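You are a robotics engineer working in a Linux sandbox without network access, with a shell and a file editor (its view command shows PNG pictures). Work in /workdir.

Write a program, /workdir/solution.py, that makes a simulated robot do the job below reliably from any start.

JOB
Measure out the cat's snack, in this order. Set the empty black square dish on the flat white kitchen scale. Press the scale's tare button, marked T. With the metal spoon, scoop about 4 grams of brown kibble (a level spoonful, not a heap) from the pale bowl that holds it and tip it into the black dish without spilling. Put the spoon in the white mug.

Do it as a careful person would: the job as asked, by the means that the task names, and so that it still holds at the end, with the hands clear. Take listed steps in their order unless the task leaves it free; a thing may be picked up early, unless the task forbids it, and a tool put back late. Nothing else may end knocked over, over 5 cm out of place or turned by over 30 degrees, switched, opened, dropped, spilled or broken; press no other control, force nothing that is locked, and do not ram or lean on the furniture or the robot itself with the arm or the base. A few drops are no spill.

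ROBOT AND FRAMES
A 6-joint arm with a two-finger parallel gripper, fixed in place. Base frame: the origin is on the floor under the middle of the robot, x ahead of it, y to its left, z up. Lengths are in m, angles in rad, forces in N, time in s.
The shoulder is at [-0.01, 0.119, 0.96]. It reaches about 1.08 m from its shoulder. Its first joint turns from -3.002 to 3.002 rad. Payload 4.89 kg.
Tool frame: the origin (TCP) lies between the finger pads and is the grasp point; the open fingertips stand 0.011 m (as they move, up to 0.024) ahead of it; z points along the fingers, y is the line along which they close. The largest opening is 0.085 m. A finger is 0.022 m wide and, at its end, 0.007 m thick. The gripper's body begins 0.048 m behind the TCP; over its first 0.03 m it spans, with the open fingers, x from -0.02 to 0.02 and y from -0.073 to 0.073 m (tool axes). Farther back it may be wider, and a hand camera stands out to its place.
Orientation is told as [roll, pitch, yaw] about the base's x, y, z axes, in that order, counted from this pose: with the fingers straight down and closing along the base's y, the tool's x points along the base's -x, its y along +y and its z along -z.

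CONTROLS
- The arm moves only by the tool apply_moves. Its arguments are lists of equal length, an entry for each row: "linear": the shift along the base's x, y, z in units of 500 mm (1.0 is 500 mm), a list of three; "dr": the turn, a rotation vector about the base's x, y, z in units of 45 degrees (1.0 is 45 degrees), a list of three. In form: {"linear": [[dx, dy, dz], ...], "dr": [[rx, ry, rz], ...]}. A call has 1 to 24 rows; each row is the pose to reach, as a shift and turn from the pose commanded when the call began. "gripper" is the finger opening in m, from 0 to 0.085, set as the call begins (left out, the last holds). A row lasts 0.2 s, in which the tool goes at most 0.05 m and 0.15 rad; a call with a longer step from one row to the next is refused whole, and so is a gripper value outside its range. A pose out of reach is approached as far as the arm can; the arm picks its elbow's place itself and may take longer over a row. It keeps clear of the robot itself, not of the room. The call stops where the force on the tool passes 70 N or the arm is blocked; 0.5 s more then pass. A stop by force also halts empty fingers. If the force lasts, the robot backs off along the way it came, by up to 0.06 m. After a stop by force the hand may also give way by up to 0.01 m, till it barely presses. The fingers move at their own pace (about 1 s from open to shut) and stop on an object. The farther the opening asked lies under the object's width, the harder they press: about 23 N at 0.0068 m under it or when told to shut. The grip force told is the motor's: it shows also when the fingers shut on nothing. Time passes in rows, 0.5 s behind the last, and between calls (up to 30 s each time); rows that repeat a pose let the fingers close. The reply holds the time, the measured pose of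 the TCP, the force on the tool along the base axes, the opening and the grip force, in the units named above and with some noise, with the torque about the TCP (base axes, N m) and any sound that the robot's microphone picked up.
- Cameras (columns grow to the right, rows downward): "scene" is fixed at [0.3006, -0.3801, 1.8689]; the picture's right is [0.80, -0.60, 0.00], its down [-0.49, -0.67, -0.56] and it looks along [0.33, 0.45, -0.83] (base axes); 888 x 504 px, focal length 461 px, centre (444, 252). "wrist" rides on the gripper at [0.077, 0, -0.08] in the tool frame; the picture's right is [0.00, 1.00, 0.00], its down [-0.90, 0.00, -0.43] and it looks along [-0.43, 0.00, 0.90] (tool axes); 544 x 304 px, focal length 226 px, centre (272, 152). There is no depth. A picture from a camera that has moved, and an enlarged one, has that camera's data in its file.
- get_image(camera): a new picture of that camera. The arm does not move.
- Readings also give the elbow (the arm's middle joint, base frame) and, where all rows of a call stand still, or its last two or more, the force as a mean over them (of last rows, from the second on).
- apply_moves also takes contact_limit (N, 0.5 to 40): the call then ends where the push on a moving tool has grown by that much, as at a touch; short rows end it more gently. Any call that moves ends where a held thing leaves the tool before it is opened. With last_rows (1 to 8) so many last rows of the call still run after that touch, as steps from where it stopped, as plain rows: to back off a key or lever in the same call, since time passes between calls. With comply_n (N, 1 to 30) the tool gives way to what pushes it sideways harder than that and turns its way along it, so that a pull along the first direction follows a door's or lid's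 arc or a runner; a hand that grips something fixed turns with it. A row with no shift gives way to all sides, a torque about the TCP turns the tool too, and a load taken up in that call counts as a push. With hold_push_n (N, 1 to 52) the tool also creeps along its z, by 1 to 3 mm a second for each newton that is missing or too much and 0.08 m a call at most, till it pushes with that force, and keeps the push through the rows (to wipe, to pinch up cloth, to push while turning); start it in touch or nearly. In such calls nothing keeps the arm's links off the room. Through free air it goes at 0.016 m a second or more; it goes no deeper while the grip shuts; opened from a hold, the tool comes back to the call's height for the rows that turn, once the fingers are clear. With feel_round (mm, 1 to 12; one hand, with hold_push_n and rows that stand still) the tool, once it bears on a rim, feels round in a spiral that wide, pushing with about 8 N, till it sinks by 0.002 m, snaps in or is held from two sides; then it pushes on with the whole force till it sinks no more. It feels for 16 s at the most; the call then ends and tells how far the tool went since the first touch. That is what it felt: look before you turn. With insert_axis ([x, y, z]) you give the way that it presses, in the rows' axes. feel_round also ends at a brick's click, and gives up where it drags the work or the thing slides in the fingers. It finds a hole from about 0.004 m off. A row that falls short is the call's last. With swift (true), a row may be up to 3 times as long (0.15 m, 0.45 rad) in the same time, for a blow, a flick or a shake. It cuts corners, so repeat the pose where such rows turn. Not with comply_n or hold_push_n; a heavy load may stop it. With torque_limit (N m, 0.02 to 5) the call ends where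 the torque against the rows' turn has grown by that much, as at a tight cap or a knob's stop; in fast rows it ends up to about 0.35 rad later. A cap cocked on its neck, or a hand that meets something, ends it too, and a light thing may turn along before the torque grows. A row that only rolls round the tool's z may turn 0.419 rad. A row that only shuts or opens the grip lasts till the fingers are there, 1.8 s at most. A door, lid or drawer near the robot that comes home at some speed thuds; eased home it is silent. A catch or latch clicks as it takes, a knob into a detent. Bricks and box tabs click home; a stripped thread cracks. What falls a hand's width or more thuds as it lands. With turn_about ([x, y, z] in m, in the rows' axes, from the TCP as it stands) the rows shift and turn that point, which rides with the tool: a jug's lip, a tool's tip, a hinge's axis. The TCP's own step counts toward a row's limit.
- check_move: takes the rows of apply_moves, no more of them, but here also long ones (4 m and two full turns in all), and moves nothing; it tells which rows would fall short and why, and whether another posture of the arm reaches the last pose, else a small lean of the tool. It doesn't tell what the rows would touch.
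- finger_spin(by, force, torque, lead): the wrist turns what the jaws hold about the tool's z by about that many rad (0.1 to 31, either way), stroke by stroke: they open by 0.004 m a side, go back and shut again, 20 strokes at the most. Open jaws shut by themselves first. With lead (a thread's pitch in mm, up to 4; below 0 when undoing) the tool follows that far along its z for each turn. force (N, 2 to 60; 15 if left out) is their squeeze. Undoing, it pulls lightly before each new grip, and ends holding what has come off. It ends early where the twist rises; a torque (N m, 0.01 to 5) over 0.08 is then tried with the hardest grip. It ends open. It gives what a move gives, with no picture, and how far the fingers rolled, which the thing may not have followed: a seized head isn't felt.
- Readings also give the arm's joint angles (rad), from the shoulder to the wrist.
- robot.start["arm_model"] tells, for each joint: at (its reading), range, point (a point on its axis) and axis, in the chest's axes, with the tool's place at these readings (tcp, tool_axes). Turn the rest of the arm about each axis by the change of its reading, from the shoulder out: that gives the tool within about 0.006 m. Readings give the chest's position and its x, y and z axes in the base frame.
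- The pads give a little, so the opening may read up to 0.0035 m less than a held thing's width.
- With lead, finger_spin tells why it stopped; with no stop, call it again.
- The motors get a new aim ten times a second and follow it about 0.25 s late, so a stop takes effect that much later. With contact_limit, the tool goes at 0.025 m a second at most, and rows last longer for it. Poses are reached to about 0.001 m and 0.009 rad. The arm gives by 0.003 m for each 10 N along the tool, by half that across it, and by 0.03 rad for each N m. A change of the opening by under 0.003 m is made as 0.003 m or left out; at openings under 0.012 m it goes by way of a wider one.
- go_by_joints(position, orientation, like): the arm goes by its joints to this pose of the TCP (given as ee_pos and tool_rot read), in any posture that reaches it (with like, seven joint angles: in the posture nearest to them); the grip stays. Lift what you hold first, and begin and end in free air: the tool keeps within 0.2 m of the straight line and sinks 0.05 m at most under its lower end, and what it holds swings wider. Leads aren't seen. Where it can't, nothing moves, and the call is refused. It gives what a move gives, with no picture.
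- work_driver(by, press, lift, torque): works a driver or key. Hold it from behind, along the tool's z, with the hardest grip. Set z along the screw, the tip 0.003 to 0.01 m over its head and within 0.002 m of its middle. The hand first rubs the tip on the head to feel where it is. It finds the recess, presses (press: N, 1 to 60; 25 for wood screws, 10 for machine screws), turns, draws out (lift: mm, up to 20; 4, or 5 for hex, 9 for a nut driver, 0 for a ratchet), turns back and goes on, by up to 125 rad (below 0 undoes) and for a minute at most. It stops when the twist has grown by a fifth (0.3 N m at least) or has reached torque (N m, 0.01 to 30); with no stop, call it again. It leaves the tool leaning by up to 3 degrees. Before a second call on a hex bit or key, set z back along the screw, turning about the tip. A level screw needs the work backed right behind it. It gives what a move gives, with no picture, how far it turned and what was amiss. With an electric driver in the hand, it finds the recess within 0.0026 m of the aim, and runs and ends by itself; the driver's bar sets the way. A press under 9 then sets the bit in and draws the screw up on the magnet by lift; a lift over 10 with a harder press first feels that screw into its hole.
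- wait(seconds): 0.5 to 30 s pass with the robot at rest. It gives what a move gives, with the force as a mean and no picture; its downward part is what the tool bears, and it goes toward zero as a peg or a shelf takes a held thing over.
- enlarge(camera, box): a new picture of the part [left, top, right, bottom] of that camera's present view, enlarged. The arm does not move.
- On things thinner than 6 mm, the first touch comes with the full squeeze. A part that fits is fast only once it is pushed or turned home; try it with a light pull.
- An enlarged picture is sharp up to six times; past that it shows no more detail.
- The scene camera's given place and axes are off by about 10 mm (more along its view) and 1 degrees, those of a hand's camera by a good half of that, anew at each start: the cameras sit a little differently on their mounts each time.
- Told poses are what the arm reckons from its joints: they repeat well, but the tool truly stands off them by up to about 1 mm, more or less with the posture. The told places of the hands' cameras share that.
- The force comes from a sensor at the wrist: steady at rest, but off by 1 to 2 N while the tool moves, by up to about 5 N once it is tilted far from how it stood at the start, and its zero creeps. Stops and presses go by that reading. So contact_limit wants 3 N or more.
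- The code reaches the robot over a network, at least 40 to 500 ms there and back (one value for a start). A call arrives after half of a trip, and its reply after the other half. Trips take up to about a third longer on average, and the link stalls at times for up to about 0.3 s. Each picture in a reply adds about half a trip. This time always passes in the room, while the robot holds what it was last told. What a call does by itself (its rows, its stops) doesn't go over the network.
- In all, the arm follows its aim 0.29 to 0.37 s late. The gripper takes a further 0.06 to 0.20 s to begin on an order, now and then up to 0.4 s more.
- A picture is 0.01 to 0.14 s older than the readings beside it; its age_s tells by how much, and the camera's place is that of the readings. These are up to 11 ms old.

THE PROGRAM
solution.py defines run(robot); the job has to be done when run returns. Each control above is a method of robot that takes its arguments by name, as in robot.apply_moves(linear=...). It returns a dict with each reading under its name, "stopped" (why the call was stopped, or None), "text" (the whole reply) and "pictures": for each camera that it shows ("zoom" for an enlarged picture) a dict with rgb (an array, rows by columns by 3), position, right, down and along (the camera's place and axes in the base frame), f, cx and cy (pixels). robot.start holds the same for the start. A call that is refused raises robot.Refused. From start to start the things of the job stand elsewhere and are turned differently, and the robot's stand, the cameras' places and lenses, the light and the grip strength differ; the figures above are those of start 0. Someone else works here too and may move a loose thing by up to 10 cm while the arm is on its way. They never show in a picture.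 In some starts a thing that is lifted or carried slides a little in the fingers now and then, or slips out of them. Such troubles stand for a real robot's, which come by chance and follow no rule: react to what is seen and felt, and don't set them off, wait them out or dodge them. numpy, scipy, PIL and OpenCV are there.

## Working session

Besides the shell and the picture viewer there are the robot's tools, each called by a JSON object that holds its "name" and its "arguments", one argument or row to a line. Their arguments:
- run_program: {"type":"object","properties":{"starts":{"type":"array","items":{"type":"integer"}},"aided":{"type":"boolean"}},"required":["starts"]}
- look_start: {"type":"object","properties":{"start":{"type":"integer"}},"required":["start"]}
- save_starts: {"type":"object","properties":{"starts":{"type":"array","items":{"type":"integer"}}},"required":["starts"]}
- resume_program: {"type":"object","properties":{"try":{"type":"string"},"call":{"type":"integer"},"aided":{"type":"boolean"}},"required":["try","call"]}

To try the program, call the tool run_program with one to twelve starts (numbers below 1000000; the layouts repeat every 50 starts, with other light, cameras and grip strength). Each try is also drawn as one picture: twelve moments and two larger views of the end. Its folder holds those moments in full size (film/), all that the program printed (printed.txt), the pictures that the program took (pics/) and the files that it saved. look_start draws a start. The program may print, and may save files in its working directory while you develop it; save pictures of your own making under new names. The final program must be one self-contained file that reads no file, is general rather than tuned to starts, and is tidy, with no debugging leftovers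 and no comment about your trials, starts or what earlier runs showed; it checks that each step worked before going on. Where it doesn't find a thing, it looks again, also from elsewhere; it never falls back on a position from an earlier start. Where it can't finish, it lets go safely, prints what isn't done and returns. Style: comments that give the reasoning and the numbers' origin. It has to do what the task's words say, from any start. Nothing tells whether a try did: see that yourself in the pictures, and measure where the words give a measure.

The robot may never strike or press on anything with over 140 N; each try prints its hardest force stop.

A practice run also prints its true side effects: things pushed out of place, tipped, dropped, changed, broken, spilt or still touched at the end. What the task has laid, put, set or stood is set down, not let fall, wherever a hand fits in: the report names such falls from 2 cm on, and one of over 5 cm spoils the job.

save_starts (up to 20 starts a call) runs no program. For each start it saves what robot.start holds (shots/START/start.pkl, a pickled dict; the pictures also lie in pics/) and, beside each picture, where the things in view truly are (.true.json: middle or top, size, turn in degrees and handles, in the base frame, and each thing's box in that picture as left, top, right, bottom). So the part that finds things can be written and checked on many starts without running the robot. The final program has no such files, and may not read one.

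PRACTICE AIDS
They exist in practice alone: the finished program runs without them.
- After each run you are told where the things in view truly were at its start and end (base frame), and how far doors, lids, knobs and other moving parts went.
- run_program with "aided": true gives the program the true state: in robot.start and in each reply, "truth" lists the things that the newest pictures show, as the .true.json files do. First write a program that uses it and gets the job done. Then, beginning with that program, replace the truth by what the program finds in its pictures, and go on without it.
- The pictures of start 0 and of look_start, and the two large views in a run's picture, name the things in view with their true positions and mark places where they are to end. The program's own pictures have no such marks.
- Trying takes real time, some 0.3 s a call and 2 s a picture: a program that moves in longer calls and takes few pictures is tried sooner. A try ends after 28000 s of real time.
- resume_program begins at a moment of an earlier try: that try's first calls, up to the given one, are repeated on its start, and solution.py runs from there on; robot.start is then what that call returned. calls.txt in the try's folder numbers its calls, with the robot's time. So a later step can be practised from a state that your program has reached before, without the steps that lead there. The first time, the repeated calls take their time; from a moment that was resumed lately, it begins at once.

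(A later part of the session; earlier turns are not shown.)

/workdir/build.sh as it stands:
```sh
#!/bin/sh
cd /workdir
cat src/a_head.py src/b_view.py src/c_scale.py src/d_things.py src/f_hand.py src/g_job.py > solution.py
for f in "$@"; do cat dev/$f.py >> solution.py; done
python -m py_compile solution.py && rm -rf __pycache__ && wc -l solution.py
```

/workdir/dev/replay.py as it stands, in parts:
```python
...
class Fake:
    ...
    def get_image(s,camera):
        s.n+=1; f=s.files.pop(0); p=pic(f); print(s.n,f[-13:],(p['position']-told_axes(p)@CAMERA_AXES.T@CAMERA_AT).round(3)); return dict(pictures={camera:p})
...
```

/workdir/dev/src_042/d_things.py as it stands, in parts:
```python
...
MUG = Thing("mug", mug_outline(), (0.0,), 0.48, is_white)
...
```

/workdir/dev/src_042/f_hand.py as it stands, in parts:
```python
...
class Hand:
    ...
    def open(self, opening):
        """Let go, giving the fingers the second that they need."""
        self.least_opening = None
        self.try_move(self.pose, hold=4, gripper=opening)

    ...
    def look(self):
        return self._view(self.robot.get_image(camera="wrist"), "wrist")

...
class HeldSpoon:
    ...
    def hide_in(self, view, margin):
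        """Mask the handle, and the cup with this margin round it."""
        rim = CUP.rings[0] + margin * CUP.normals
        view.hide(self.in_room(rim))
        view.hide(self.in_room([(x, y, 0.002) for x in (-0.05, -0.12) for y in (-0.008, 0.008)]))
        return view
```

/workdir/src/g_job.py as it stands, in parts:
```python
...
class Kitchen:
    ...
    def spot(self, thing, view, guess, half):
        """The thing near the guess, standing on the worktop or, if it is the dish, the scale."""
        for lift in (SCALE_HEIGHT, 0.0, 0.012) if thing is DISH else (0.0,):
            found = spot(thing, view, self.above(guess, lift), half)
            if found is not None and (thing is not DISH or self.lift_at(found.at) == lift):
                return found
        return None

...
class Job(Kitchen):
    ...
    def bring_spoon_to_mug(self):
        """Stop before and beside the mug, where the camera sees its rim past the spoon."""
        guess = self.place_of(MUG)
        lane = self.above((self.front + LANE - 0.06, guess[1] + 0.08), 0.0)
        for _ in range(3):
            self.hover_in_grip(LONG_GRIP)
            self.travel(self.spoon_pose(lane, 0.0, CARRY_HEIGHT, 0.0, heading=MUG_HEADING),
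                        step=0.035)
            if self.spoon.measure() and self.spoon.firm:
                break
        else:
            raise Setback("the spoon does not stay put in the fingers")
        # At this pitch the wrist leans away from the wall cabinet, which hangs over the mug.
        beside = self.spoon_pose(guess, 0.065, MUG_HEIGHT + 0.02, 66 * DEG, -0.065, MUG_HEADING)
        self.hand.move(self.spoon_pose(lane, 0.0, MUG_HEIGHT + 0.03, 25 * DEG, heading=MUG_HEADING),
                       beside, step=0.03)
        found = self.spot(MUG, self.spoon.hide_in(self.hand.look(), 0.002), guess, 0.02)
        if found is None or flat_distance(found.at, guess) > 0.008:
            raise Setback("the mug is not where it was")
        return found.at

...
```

```bash
cd /workdir && cat src/a_head.py src/f_hand.py
```

```text
"""Measure out the cat's snack: dish on the scale, tare, 4 g of kibble, spoon in the mug.

Everything is found with the hand camera, which is first calibrated on the scale's
display. Each thing is looked at again just before it is used, since it may have been
moved, and each step is checked by the grip's opening, a picture or the display.

The robot may stand at any angle to the worktop, so places are told in a frame that is
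turned about the base's vertical until x points to the worktop's back and y along it.
Lengths are in m and angles in rad. The things' sizes were measured in rectified
pictures of them; heights count from the worktop.
"""
import copy
from collections import namedtuple
from contextlib import suppress

import cv2
import numpy as np
from scipy import ndimage
from scipy.optimize import least_squares
from scipy.spatial.transform import Rotation

UP = np.array([0.0, 0.0, 1.0])
DEG = np.pi / 180

# The hand, in the tool's frame (from the robot's description).
CAMERA_AT = np.array([0.077, 0.0, -0.08])
CAMERA_AXES = np.array([[0.0, -0.9026, -0.4305], [1.0, 0.0, 0.0], [0.0, -0.4305, 0.9026]])
CAMERA_SIZE = np.array([544, 304])
FINGER_REACH = 0.024            # shut fingertips, ahead of the TCP
WIDE_OPEN = 0.085

# A worktop's usual height. It only aims the first search; the true one is measured.
USUAL_WORKTOP = 0.90


class Trouble(Exception):
    """A step that cannot be finished."""


class Setback(Exception):
    """Something has slipped or moved: free the hand, look afresh and go on."""


def level(heading):
    """The level unit vector at this heading from x."""
    return np.array([np.cos(heading), np.sin(heading), 0.0])


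def turned(heading):
    """The rotation by this heading about the vertical."""
    return Rotation.from_rotvec(heading * UP).as_matrix()


def tool_axes(heading, dip=0.0):
    """Tool axes with x (the camera's side) at this heading, dipping below the level.

    Without dip the fingers point straight down; heading pi is the pose that the
    robot's orientation readings count from.
    """
    x = np.cos(dip) * level(heading) - np.sin(dip) * UP
    z = -np.cos(dip) * UP - np.sin(dip) * level(heading)
    return np.column_stack([x, np.cross(z, x), z])


def spoon_axes(heading, pitch):
    """Axes with x at this heading, pitched down by so much, and z on the upper side."""
    return tool_axes(heading, pitch) * (1, -1, -1)


def wrapped(angle, period=2 * np.pi):
    """The angle brought to within half a period of zero."""
    return (angle + period / 2) % period - period / 2


def flat_distance(a, b):
    return float(np.hypot(a[0] - b[0], a[1] - b[1]))




# ---------------------------------------------------------------------------------------
# The arm

# The TCP's place, and the tool's heading and dip as in tool_axes.
Pose = namedtuple("Pose", "at heading dip")


def shifted(pose, shift):
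    return pose._replace(at=pose.at + shift)


class Hand:
    """Moves the tool along straight legs and takes pictures with its camera."""

    def __init__(self, robot):
        self.robot = robot
        self.facing = 0.0               # the heading of our frame's x in the base frame
        self.mount = np.zeros(6)
        self.focal = robot.start["pictures"]["wrist"]["f"]
        self.least_opening = None       # while something is held: less means it is gone
        self._note(robot.start)
        self.aim, self.aim_axes = self.at, self.axes

    def _note(self, reply):
        back, turn = turned(-self.facing), Rotation.from_euler("xyz", reply["tool_rot"])
        self.at, self.axes = back @ reply["ee_pos"], back @ turn.as_matrix() @ tool_axes(np.pi)
        self.opening = reply["opening"]
        self.joints, self.stopped = reply["joint angles"], reply.get("stopped") or ""
        if self.holds and (self.opening < self.least_opening or "left the" in self.stopped):
            self.least_opening = None
            self.aim, self.aim_axes = self.at, self.axes
            raise Setback("the held thing slipped out")

    def turn_frame(self, heading):
        """From now on, tell everything in a frame turned by this much. Nothing moves."""
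        self.facing += heading
        self.at, self.axes, self.aim, self.aim_axes = (
            turned(-heading) @ old for old in (self.at, self.axes, self.aim, self.aim_axes))

    @property
    def holds(self):
        return self.least_opening is not None

    @property
    def middle_heading(self):
        """The heading of an upright tool with the last joint in the middle of its range."""
        return np.pi + self.joints[0] - self.facing

    @property
    def pose(self):
        """The commanded pose, its heading counted so that the wrist's stop is not crossed."""
        side = np.cross(UP, self.aim_axes[:, 1])
        by_joints = self.middle_heading - self.joints[-1]
        return Pose(self.aim, by_joints + wrapped(np.arctan2(side[1], side[0]) - by_joints),
                    np.arctan2(-self.aim_axes[2, 0], -self.aim_axes[2, 2]))

    def nearest_heading(self, heading):
        """The heading, or the nearest that the last joint's +-3.05 rad allow from here."""
        return self.middle_heading + np.clip(wrapped(heading - self.middle_heading), -3.0, 3.0)

    def try_move(self, *poses, step=0.04, turn=0.13, hold=0, **options):
        """Go through the poses, at most `step` and `turn` to a row; False if cut short."""
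        rows, last = [], self.pose
        for pose in poses:
            swing = np.hypot(pose.heading - last.heading, pose.dip - last.dip)
            count = int(max(np.linalg.norm(pose.at - last.at) / step, swing / turn)) + 1
            for share in np.arange(1, count + 1) / count:
                at, heading, dip = (a + (b - a) * share for a, b in zip(last, pose))
                rows.append((at, tool_axes(heading, dip)))
            last = pose
        rows += rows[-1:] * hold
        return all(self._run(rows[i:i + 24], options) for i in range(0, len(rows), 24))

    def _run(self, rows, options):
        shifts = np.array([at - self.aim for at, _ in rows])
        turns = Rotation.from_matrix([axes @ self.aim_axes.T for _, axes in rows]).as_rotvec()
        to_base = turned(self.facing).T
        reply = self.robot.apply_moves(linear=(shifts @ to_base / 0.5).tolist(),
                                       dr=(turns @ to_base / (45 * DEG)).tolist(), **options)
        self._note(reply)
        at, axes = rows[-1]
        lag = Rotation.from_matrix(self.axes @ axes.T).as_rotvec()
        done = (not self.stopped and np.linalg.norm(self.at - at) < 0.008
                and np.linalg.norm(lag) < 0.05)
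        # Rows count from the commanded pose, which is not told. After a whole move it is
        # the last row; leaning a quarter toward the reading bleeds off old errors without
        # doubling the arm's 1 mm scatter. After a stop it is where the tool stands.
        share = 0.25 if done else 1.0
        self.aim = at + share * (self.at - at)
        self.aim_axes = Rotation.from_rotvec(share * lag).as_matrix() @ axes
        return done

    def move(self, *poses, **options):
        if self.try_move(*poses, **options):
            return
        # A held thing that has slid and props the hand up can be taken anew. A hard stop
        # means an obstacle, which must not be run into a second time.
        if self.holds and not self.stopped:
            raise Setback("the held thing met something")
        raise Trouble("the arm was stopped on its way")

    def touches(self, pose, limit=3, step=0.002):
        """Creep toward the pose; whether a push of `limit` newtons ended the move."""
        return not self.try_move(pose, step=step, contact_limit=limit)

    def rise(self, height, **options):
        self.move(shifted(self.pose, height * UP), **options)

    def open(self, opening):
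        """Let go, giving the fingers the second that they need."""
        self.least_opening = None
        self.try_move(self.pose, hold=4, gripper=opening)

    def shut_on(self, least, most):
        """Shut the fingers; whether they now hold something of about this thickness."""
        self.try_move(self.pose, hold=5, gripper=0.0)
        if least < self.opening < most:
            self.least_opening = least
        return self.holds

    def _view(self, reply, camera):
        """The reply's picture, less what each finger and its links hide."""
        picture = told_from(reply["pictures"][camera], self.facing)
        # The camera's told place is also the freshest reading of the tool's.
        self.axes = told_axes(picture) @ CAMERA_AXES.T
        self.at = picture["position"] - self.axes @ CAMERA_AT
        view = View(picture, self.mount)
        gap = self.opening / 2
        tip = FINGER_REACH + 0.002 - 0.013 * (self.opening / WIDE_OPEN) ** 2
        for side in (1, -1):
            pad = [(x, side * y, z) for x in (-0.013, 0.013) for y in (gap - 0.002, gap + 0.011)
                   for z in (tip, tip - 0.04)]
            links = [(x, side * y, z) for x in (-0.016, 0.016) for y, z in
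                     ((gap - 0.002, tip - 0.035), (gap + 0.02, tip - 0.035),
                      (max(gap - 0.02, 0.0), -0.05), (0.075, -0.05))]
            for part in (pad, links):
                view.hide(self.at + np.array(part) @ self.axes.T)
        return view

    def look(self):
        return self._view(self.robot.get_image(camera="wrist"), "wrist")

    @property
    def camera(self):
        """The camera's true place and axes in the tool's frame."""
        return (CAMERA_AT + CAMERA_AXES @ self.mount[:3],
                CAMERA_AXES @ Rotation.from_rotvec(self.mount[3:]).as_matrix())

    def look_closely(self, points):
        """An enlarged picture that takes in these points, as far as the camera sees them."""
        at, axes = self.camera
        local = ((points - self.at) @ self.axes - at) @ axes
        pixels = CAMERA_SIZE / 2 + self.focal * local[:, :2] / local[:, 2:]
        size = CAMERA_SIZE * np.clip((np.ptp(pixels, axis=0) / CAMERA_SIZE).max(), 0.17, 1.0)
        corner = np.clip((pixels.min(0) + pixels.max(0) - size) / 2, 0, CAMERA_SIZE - size)
        box = [int(value) for value in (*corner, *(corner + size))]
        return self._view(self.robot.enlarge(camera="wrist", box=box), "zoom")

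    def pose_to_see(self, target, pixel, distance, heading, dip):
        """The pose from which the target shows at this pixel, this far from the camera."""
        ray = np.append((np.array(pixel) - CAMERA_SIZE / 2) / self.focal, 1.0)
        offset = CAMERA_AT + CAMERA_AXES @ ray * distance / np.linalg.norm(ray)
        return Pose(target - tool_axes(heading, dip) @ offset, heading, dip)


# The spoon is pinched by its handle's edges, with the cup under the camera. A grip tells
# how far ahead of the TCP the handle's underside crosses the tool's axis, that point's
# distance from the tip, the tool's tilt against the spoon, and how far the cup may have
# slid along, across and down before the grip has to be renewed.
Grip = namedtuple("Grip", "ahead length tilt play")

# On the worktop only the pads' last 3 mm get a hold. The fingertips stand flat beside the
# handle, so that their whole width bears, at about the spoon's point of balance.
EDGE_GRIP = Grip(FINGER_REACH, 0.074, 0.0, (0.008, 0.006, 0.004))
# With room under the handle it lies 11 mm deep in the pads. The tilt keeps the tool more
# upright when the spoon points down.
FULL_GRIP = Grip(0.013, 0.076, 25 * DEG, (0.005, 0.005, 0.004))
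# Held farther back, it stands on the mug's floor with the fingers still above the rim.
# The mug is twice as wide as the cup, which allows more play.
LONG_GRIP = Grip(0.013, 0.11, 25 * DEG, (0.011, 0.006, 0.012))


class HeldSpoon:
    """Where the spoon sits in the hand: as it was gripped, plus what it has slid since."""

    def __init__(self, hand, grip):
        self.hand, self.grip = hand, grip
        sin, cos = np.sin(grip.tilt), np.cos(grip.tilt)
        self.axes = np.array([[cos, 0.0, sin], [0.0, -1.0, 0.0], [sin, 0.0, -cos]])
        self.slide = np.zeros(3)        # in the spoon's axes
        self.height_error = None

    def in_tool(self, points):
        along = np.asarray(points) + self.slide + (self.grip.length, 0.0, 0.0)
        return (0.0, 0.0, self.grip.ahead) + along @ self.axes.T

    def in_room(self, points):
        return self.hand.at + self.in_tool(points) @ self.hand.axes.T

    def own(self, view):
        """The picture just taken, in the spoon's frame."""
        return view.in_frame(self.in_room(np.zeros(3)), self.hand.axes @ self.axes)

    def pose(self, tip, heading, pitch):
        """The tool's pose for the spoon's tip at this point, pitched down by so much."""
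        dip = pitch - self.grip.tilt
        return Pose(tip - tool_axes(heading, dip) @ self.in_tool(CUP_HEIGHT * UP), heading, dip)

    @property
    def firm(self):
        return bool(np.all(np.abs(self.slide) < self.grip.play))

    def measure(self):
        """Take the slide from the cup's rim in a picture; False if it is far from its place.

        The cup's height only shows in its size. The first picture, taken while the spoon
        still lies on its support, tells how far off that reads.
        """
        box = [(x, y, CUP_HEIGHT) for x in (-0.068, 0.008) for y in (-0.025, 0.025)]
        view = self.own(self.hand.look_closely(self.in_room(box)))
        # Scooping pushes it back, and its weight makes the cup sag. It cannot rise, and the
        # pads keep it from swinging: such a fit has caught on something else.
        fits = [CUP.fit(view, (x, 0.0, z), 0.0, (0.005, 0.003, 0.002), lifted=True)
                for x in (0.0, -0.006, -0.012, 0.006) for z in (0.0, -0.012)]
        fits = [fit for fit in fits if fit.score > 0.6 and max(fit.at[2], abs(fit.at[1])) < 0.006]
        if not fits:
            return False
        found = max(fits, key=lambda fit: fit.score)
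        if self.height_error is None:
            self.height_error = found.at[2]
        self.slide += found.at - self.height_error * UP
        return True

    def hide_in(self, view, margin):
        """Mask the handle, and the cup with this margin round it."""
        rim = CUP.rings[0] + margin * CUP.normals
        view.hide(self.in_room(rim))
        view.hide(self.in_room([(x, y, 0.002) for x in (-0.05, -0.12) for y in (-0.008, 0.008)]))
        return view
```

```bash
cd /workdir && grep -n -E " 21[4-9]\.[0-9] s| 22[0-9]\.[0-9] s" runs/043_start41/calls.txt; ls runs/043_start41; tail -5 runs/043_start41/calls.txt; cat runs/043_start41/printed.txt
```

```text
100:100 214.1 s apply_moves
101:101 215.7 s apply_moves
102:102 216.2 s get_image
103:103 216.8 s enlarge
104:104 219.9 s apply_moves
105:105 221.6 s apply_moves
106:106 224.8 s apply_moves
107:107 229.8 s apply_moves
calls.txt
film
film.png
joints.pkl
log.pkl
pics
printed.txt
solution.py
trace.txt
195 424.6 s enlarge
196 427.2 s apply_moves
197 427.7 s get_image
198 428.4 s enlarge
199 430.2 s apply_moves
Looking again: the held thing slipped out.
Looking again: the spoon has swung down in the fingers.
Done: the scale shows 4 g, and the spoon is in the mug.
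counts [8, 2]
```

```bash
cd /workdir && python - <<'EOF'
import re
p='src/g_job.py'
s=open(p).read()
a='''        found = self.spot(MUG, self.spoon.hide_in(self.hand.look(), 0.002), guess, 0.02)
'''
b='''        # From this low, up to half of the rim shows against the mug's own white wall.
        view = self.spoon.hide_in(self.hand.look(), 0.002)
        found = self.spot(MUG._replace(least_score=0.43), view, guess, 0.02)
'''
assert a in s
open(p,'w').write(s.replace(a,b))
EOF
cat > solution.py <<'EOF'
def run(robot):
    print(robot.start["text"][:900])
    r=robot.get_image(camera="wrist")
    r=robot.get_image(camera="scene")
    print(robot.wait(seconds=1)["text"][:600])
EOF
```

```text
(no output)
```

{"name": "resume_program", "arguments": {
  "try": "043_start41",
  "call": 104
}}

```text
start 41: the program ran to its end; ended at 223 s after 3 calls; force stops 0; side effects: spoon is still touched; picture: runs/044_start41/film.png
truly, at the start (base frame, m): feeder dish middle [0.638, -0.076, 0.932], turned 85.0 degrees; kitchen scale pan top [0.718, -0.26, 0.928], turned -90.0 degrees; kitchen scale tare button middle [0.614, -0.315, 0.929], slid to -0.0 (shut 0.0, open 0.002); dessert spoon middle [0.708, 0.396, 0.914], turned -23.0 degrees; cat bowl middle [0.649, 0.094, 0.932], turned -161.0 degrees; mug middle [0.866, 0.324, 0.96], turned -120.0 degrees
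truly, at the end (base frame, m): feeder dish middle [0.719, -0.26, 0.95], turned 90.0 degrees; kitchen scale pan top [0.718, -0.26, 0.928], turned -90.0 degrees; kitchen scale tare button middle [0.614, -0.315, 0.929], slid to -0.0 (shut 0.0, open 0.002); dessert spoon middle [0.648, 0.16, 1.002], turned 180.0 degrees; cat bowl middle [0.649, 0.094, 0.932], turned -161.0 degrees; mug middle [0.866, 0.324, 0.96], turned -120.0 degrees; kettle middle [0.902, 0.191, 1.024], turned 125.0 degrees; kettle base middle [0.92, 0.165, 0.921], turned 125.0 degrees; kettle lid middle [0.918, 0.168, 1.125], turned to -0.0 degrees (shut 0.0, open 82.0); frothing jug middle [0.843, -0.078, 1.022], turned -110.0 degrees; frother lid middle [0.835, -0.1, 1.098], turned -110.0 degrees; milk frother middle [0.835, -0.1, 0.939], turned -110.0 degrees; small tray middle [0.885, 0.36, 0.916], turned -85.0 degrees; kitchen scale middle [0.7, -0.26, 0.919], turned -90.0 degrees
truly, parts that move: kitchen scale tare button slides from 0 (shut) to 2 (open) mm: -0 at the start, -0 to 1.6 on the way, -0 at the end; kettle lid turns from 0 (shut) to 82 (open) degrees: -0 at the start, -0 to -0 on the way, -0 at the end; milk frother start button slides from 0 (shut) to 2 (open) mm: -0 at the start, -0 to -0 on the way, -0 at the end; washing machine program dial turns from 0 (shut) to 315 (open) degrees: 0 at the start, 0 to 0 on the way, 0 at the end; microwave door turns from 0 (shut) to 100 (open) degrees: 0 at the start, 0 to 0 on the way, 0 at the end; washing machine soap drawer slides from 0 (shut) to 200 (open) mm: 0 at the start, 0 to 0 on the way, 0 at the end; kettle switch turns from 0 (shut) to 14 (open) degrees: 0 at the start, 0 to 0 on the way, 0 at the end; dishwasher program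 dial turns from 0 (shut) to 240 (open) degrees: 0 at the start, 0 to 0 on the way, 0 at the end
t: 219.9
ee_pos: [0.6479, 0.1459, 1.0147]
tool_rot: [-0.002, -0.29, 1.576]
contact_force: [0.5, -0.3, -0.5]
wrist_torque: [0.02, 0.06, 0.06]
opening: 0.0092
grip_force: 28.8
joint angles: [-0.098, 0.25, 0.0, 1.637, 1.857, 1.281, -1.679]
elbow: [0.1649, -0.003, 1.3723]
joints allow a turn about the tool's z of: [4.712, -1.222]
chest position: [-0.0001, 0.0001, 0.96]
chest axes: [[1.0, -0.0001, 0.0], [0.0001, 1.0, -0.0001], [0.0, 0.0001, 1.0]]
stopped in row 8: the force on the tool changed by as much as was asked; the commanded pose now lies on the row's line, as far along as the tool got
t: 223.0
ee_pos: [0.6479, 0.1457, 1.0147]
tool_rot: [0.002, -0.305, 1.576]
contact_force: [0.1, -0.5, -0.3]
mean force: [0.2, -0.45, -0.48]
wrist_torque: [0.03, 0.04, 0.03]
opening: 0.0092
grip_force: 29.0
joint angles: [-0.105, 0.251, 0.0, 1.637, 1.852, 1.267, -1.686]
elbow: [0.1662, -0.0041, 1.3721]
chest position: [-0.0001, -0.0, 0.96]
chest axes: [[1.0, 0.0, 0.0], [0.0, 1.0, 0.0], [0.0, 0.0, 1.0]]
```

```bash
cd /workdir && ./build.sh && ls runs/044_start41 runs/044_start41/pics runs/044_start41/film | head -40
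```

```text
1559 solution.py
runs/044_start41:
calls.txt
film
film.png
pics
printed.txt
solution.py

runs/044_start41/film:
00_0s.png
01_19s.png
02_34s.png
03_58s.png
04_75s.png
05_89s.png
06_109s.png
07_126s.png
08_150s.png
09_183s.png
10_207s.png
11_223s.png

runs/044_start41/pics:
133_wrist.json
133_wrist.png
134_scene.json
134_scene.png
```

View /workdir/runs/044_start41/film.png

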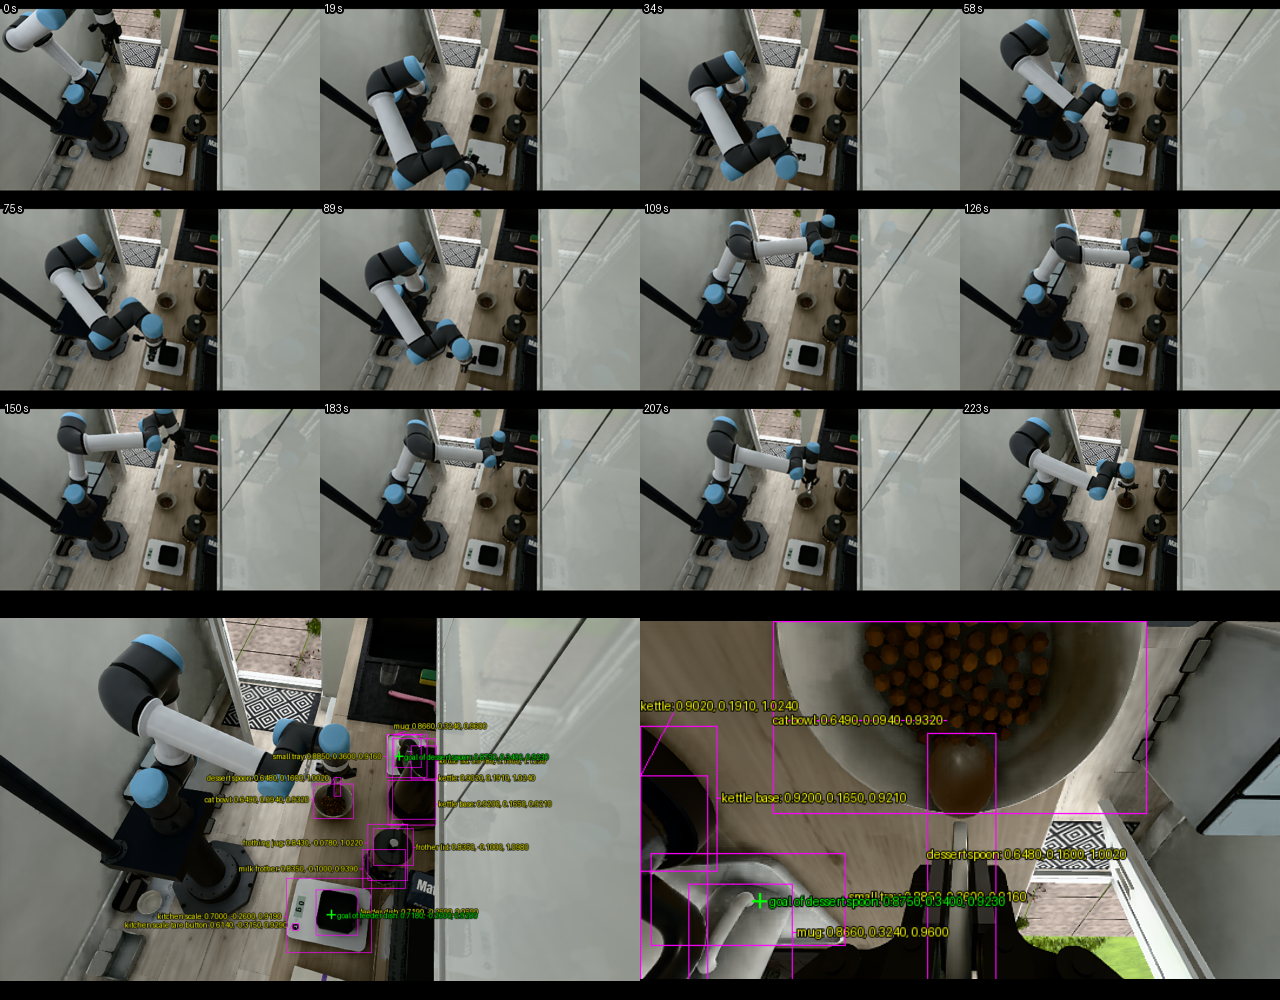

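```bash
cd /workdir && awk 'length>100' solution.py | wc -l; grep -c "trace\|pickle" solution.py; tail -18 solution.py; ls runs | sed 's/.*start//' | sort -n | uniq | tr '\n' ' '; cp solution.py dev/solution_045.py
```

```text
0
0
        self.hand.rise(0.1)


def run(robot):
    job = Job(robot)
    try:
        job.work()
    except (Trouble, robot.Refused) as trouble:
        print(f"Stopping: {trouble}.")
        try:
            job.free_hand()
        except (Trouble, robot.Refused):
            job.hand.open(0.026)
    missing = [step for step in STEPS if step not in job.done]
    if missing:
        print(f"Not done: {'; '.join(missing)}. The scale last showed {job.grams} g.")
    else:
        print(f"Done: the scale shows {job.grams} g, and the spoon is in the mug.")
0 1 2 3 4 5 6 7 8 9 10 11 12 13 14 15 16 17 18 19 20 21 22 23 24 25 26 27 28 29 30 31 32 33 34 35 36 37 38 39 40 41 42 43 44 45 46 47 48 49 52 53 64 66 67 75 76 81 83 86 88 89 91 94 102 103 104 116 117 118 121 125 126 127 129 130 133 136 138 146 183 233 283 333 383 
```

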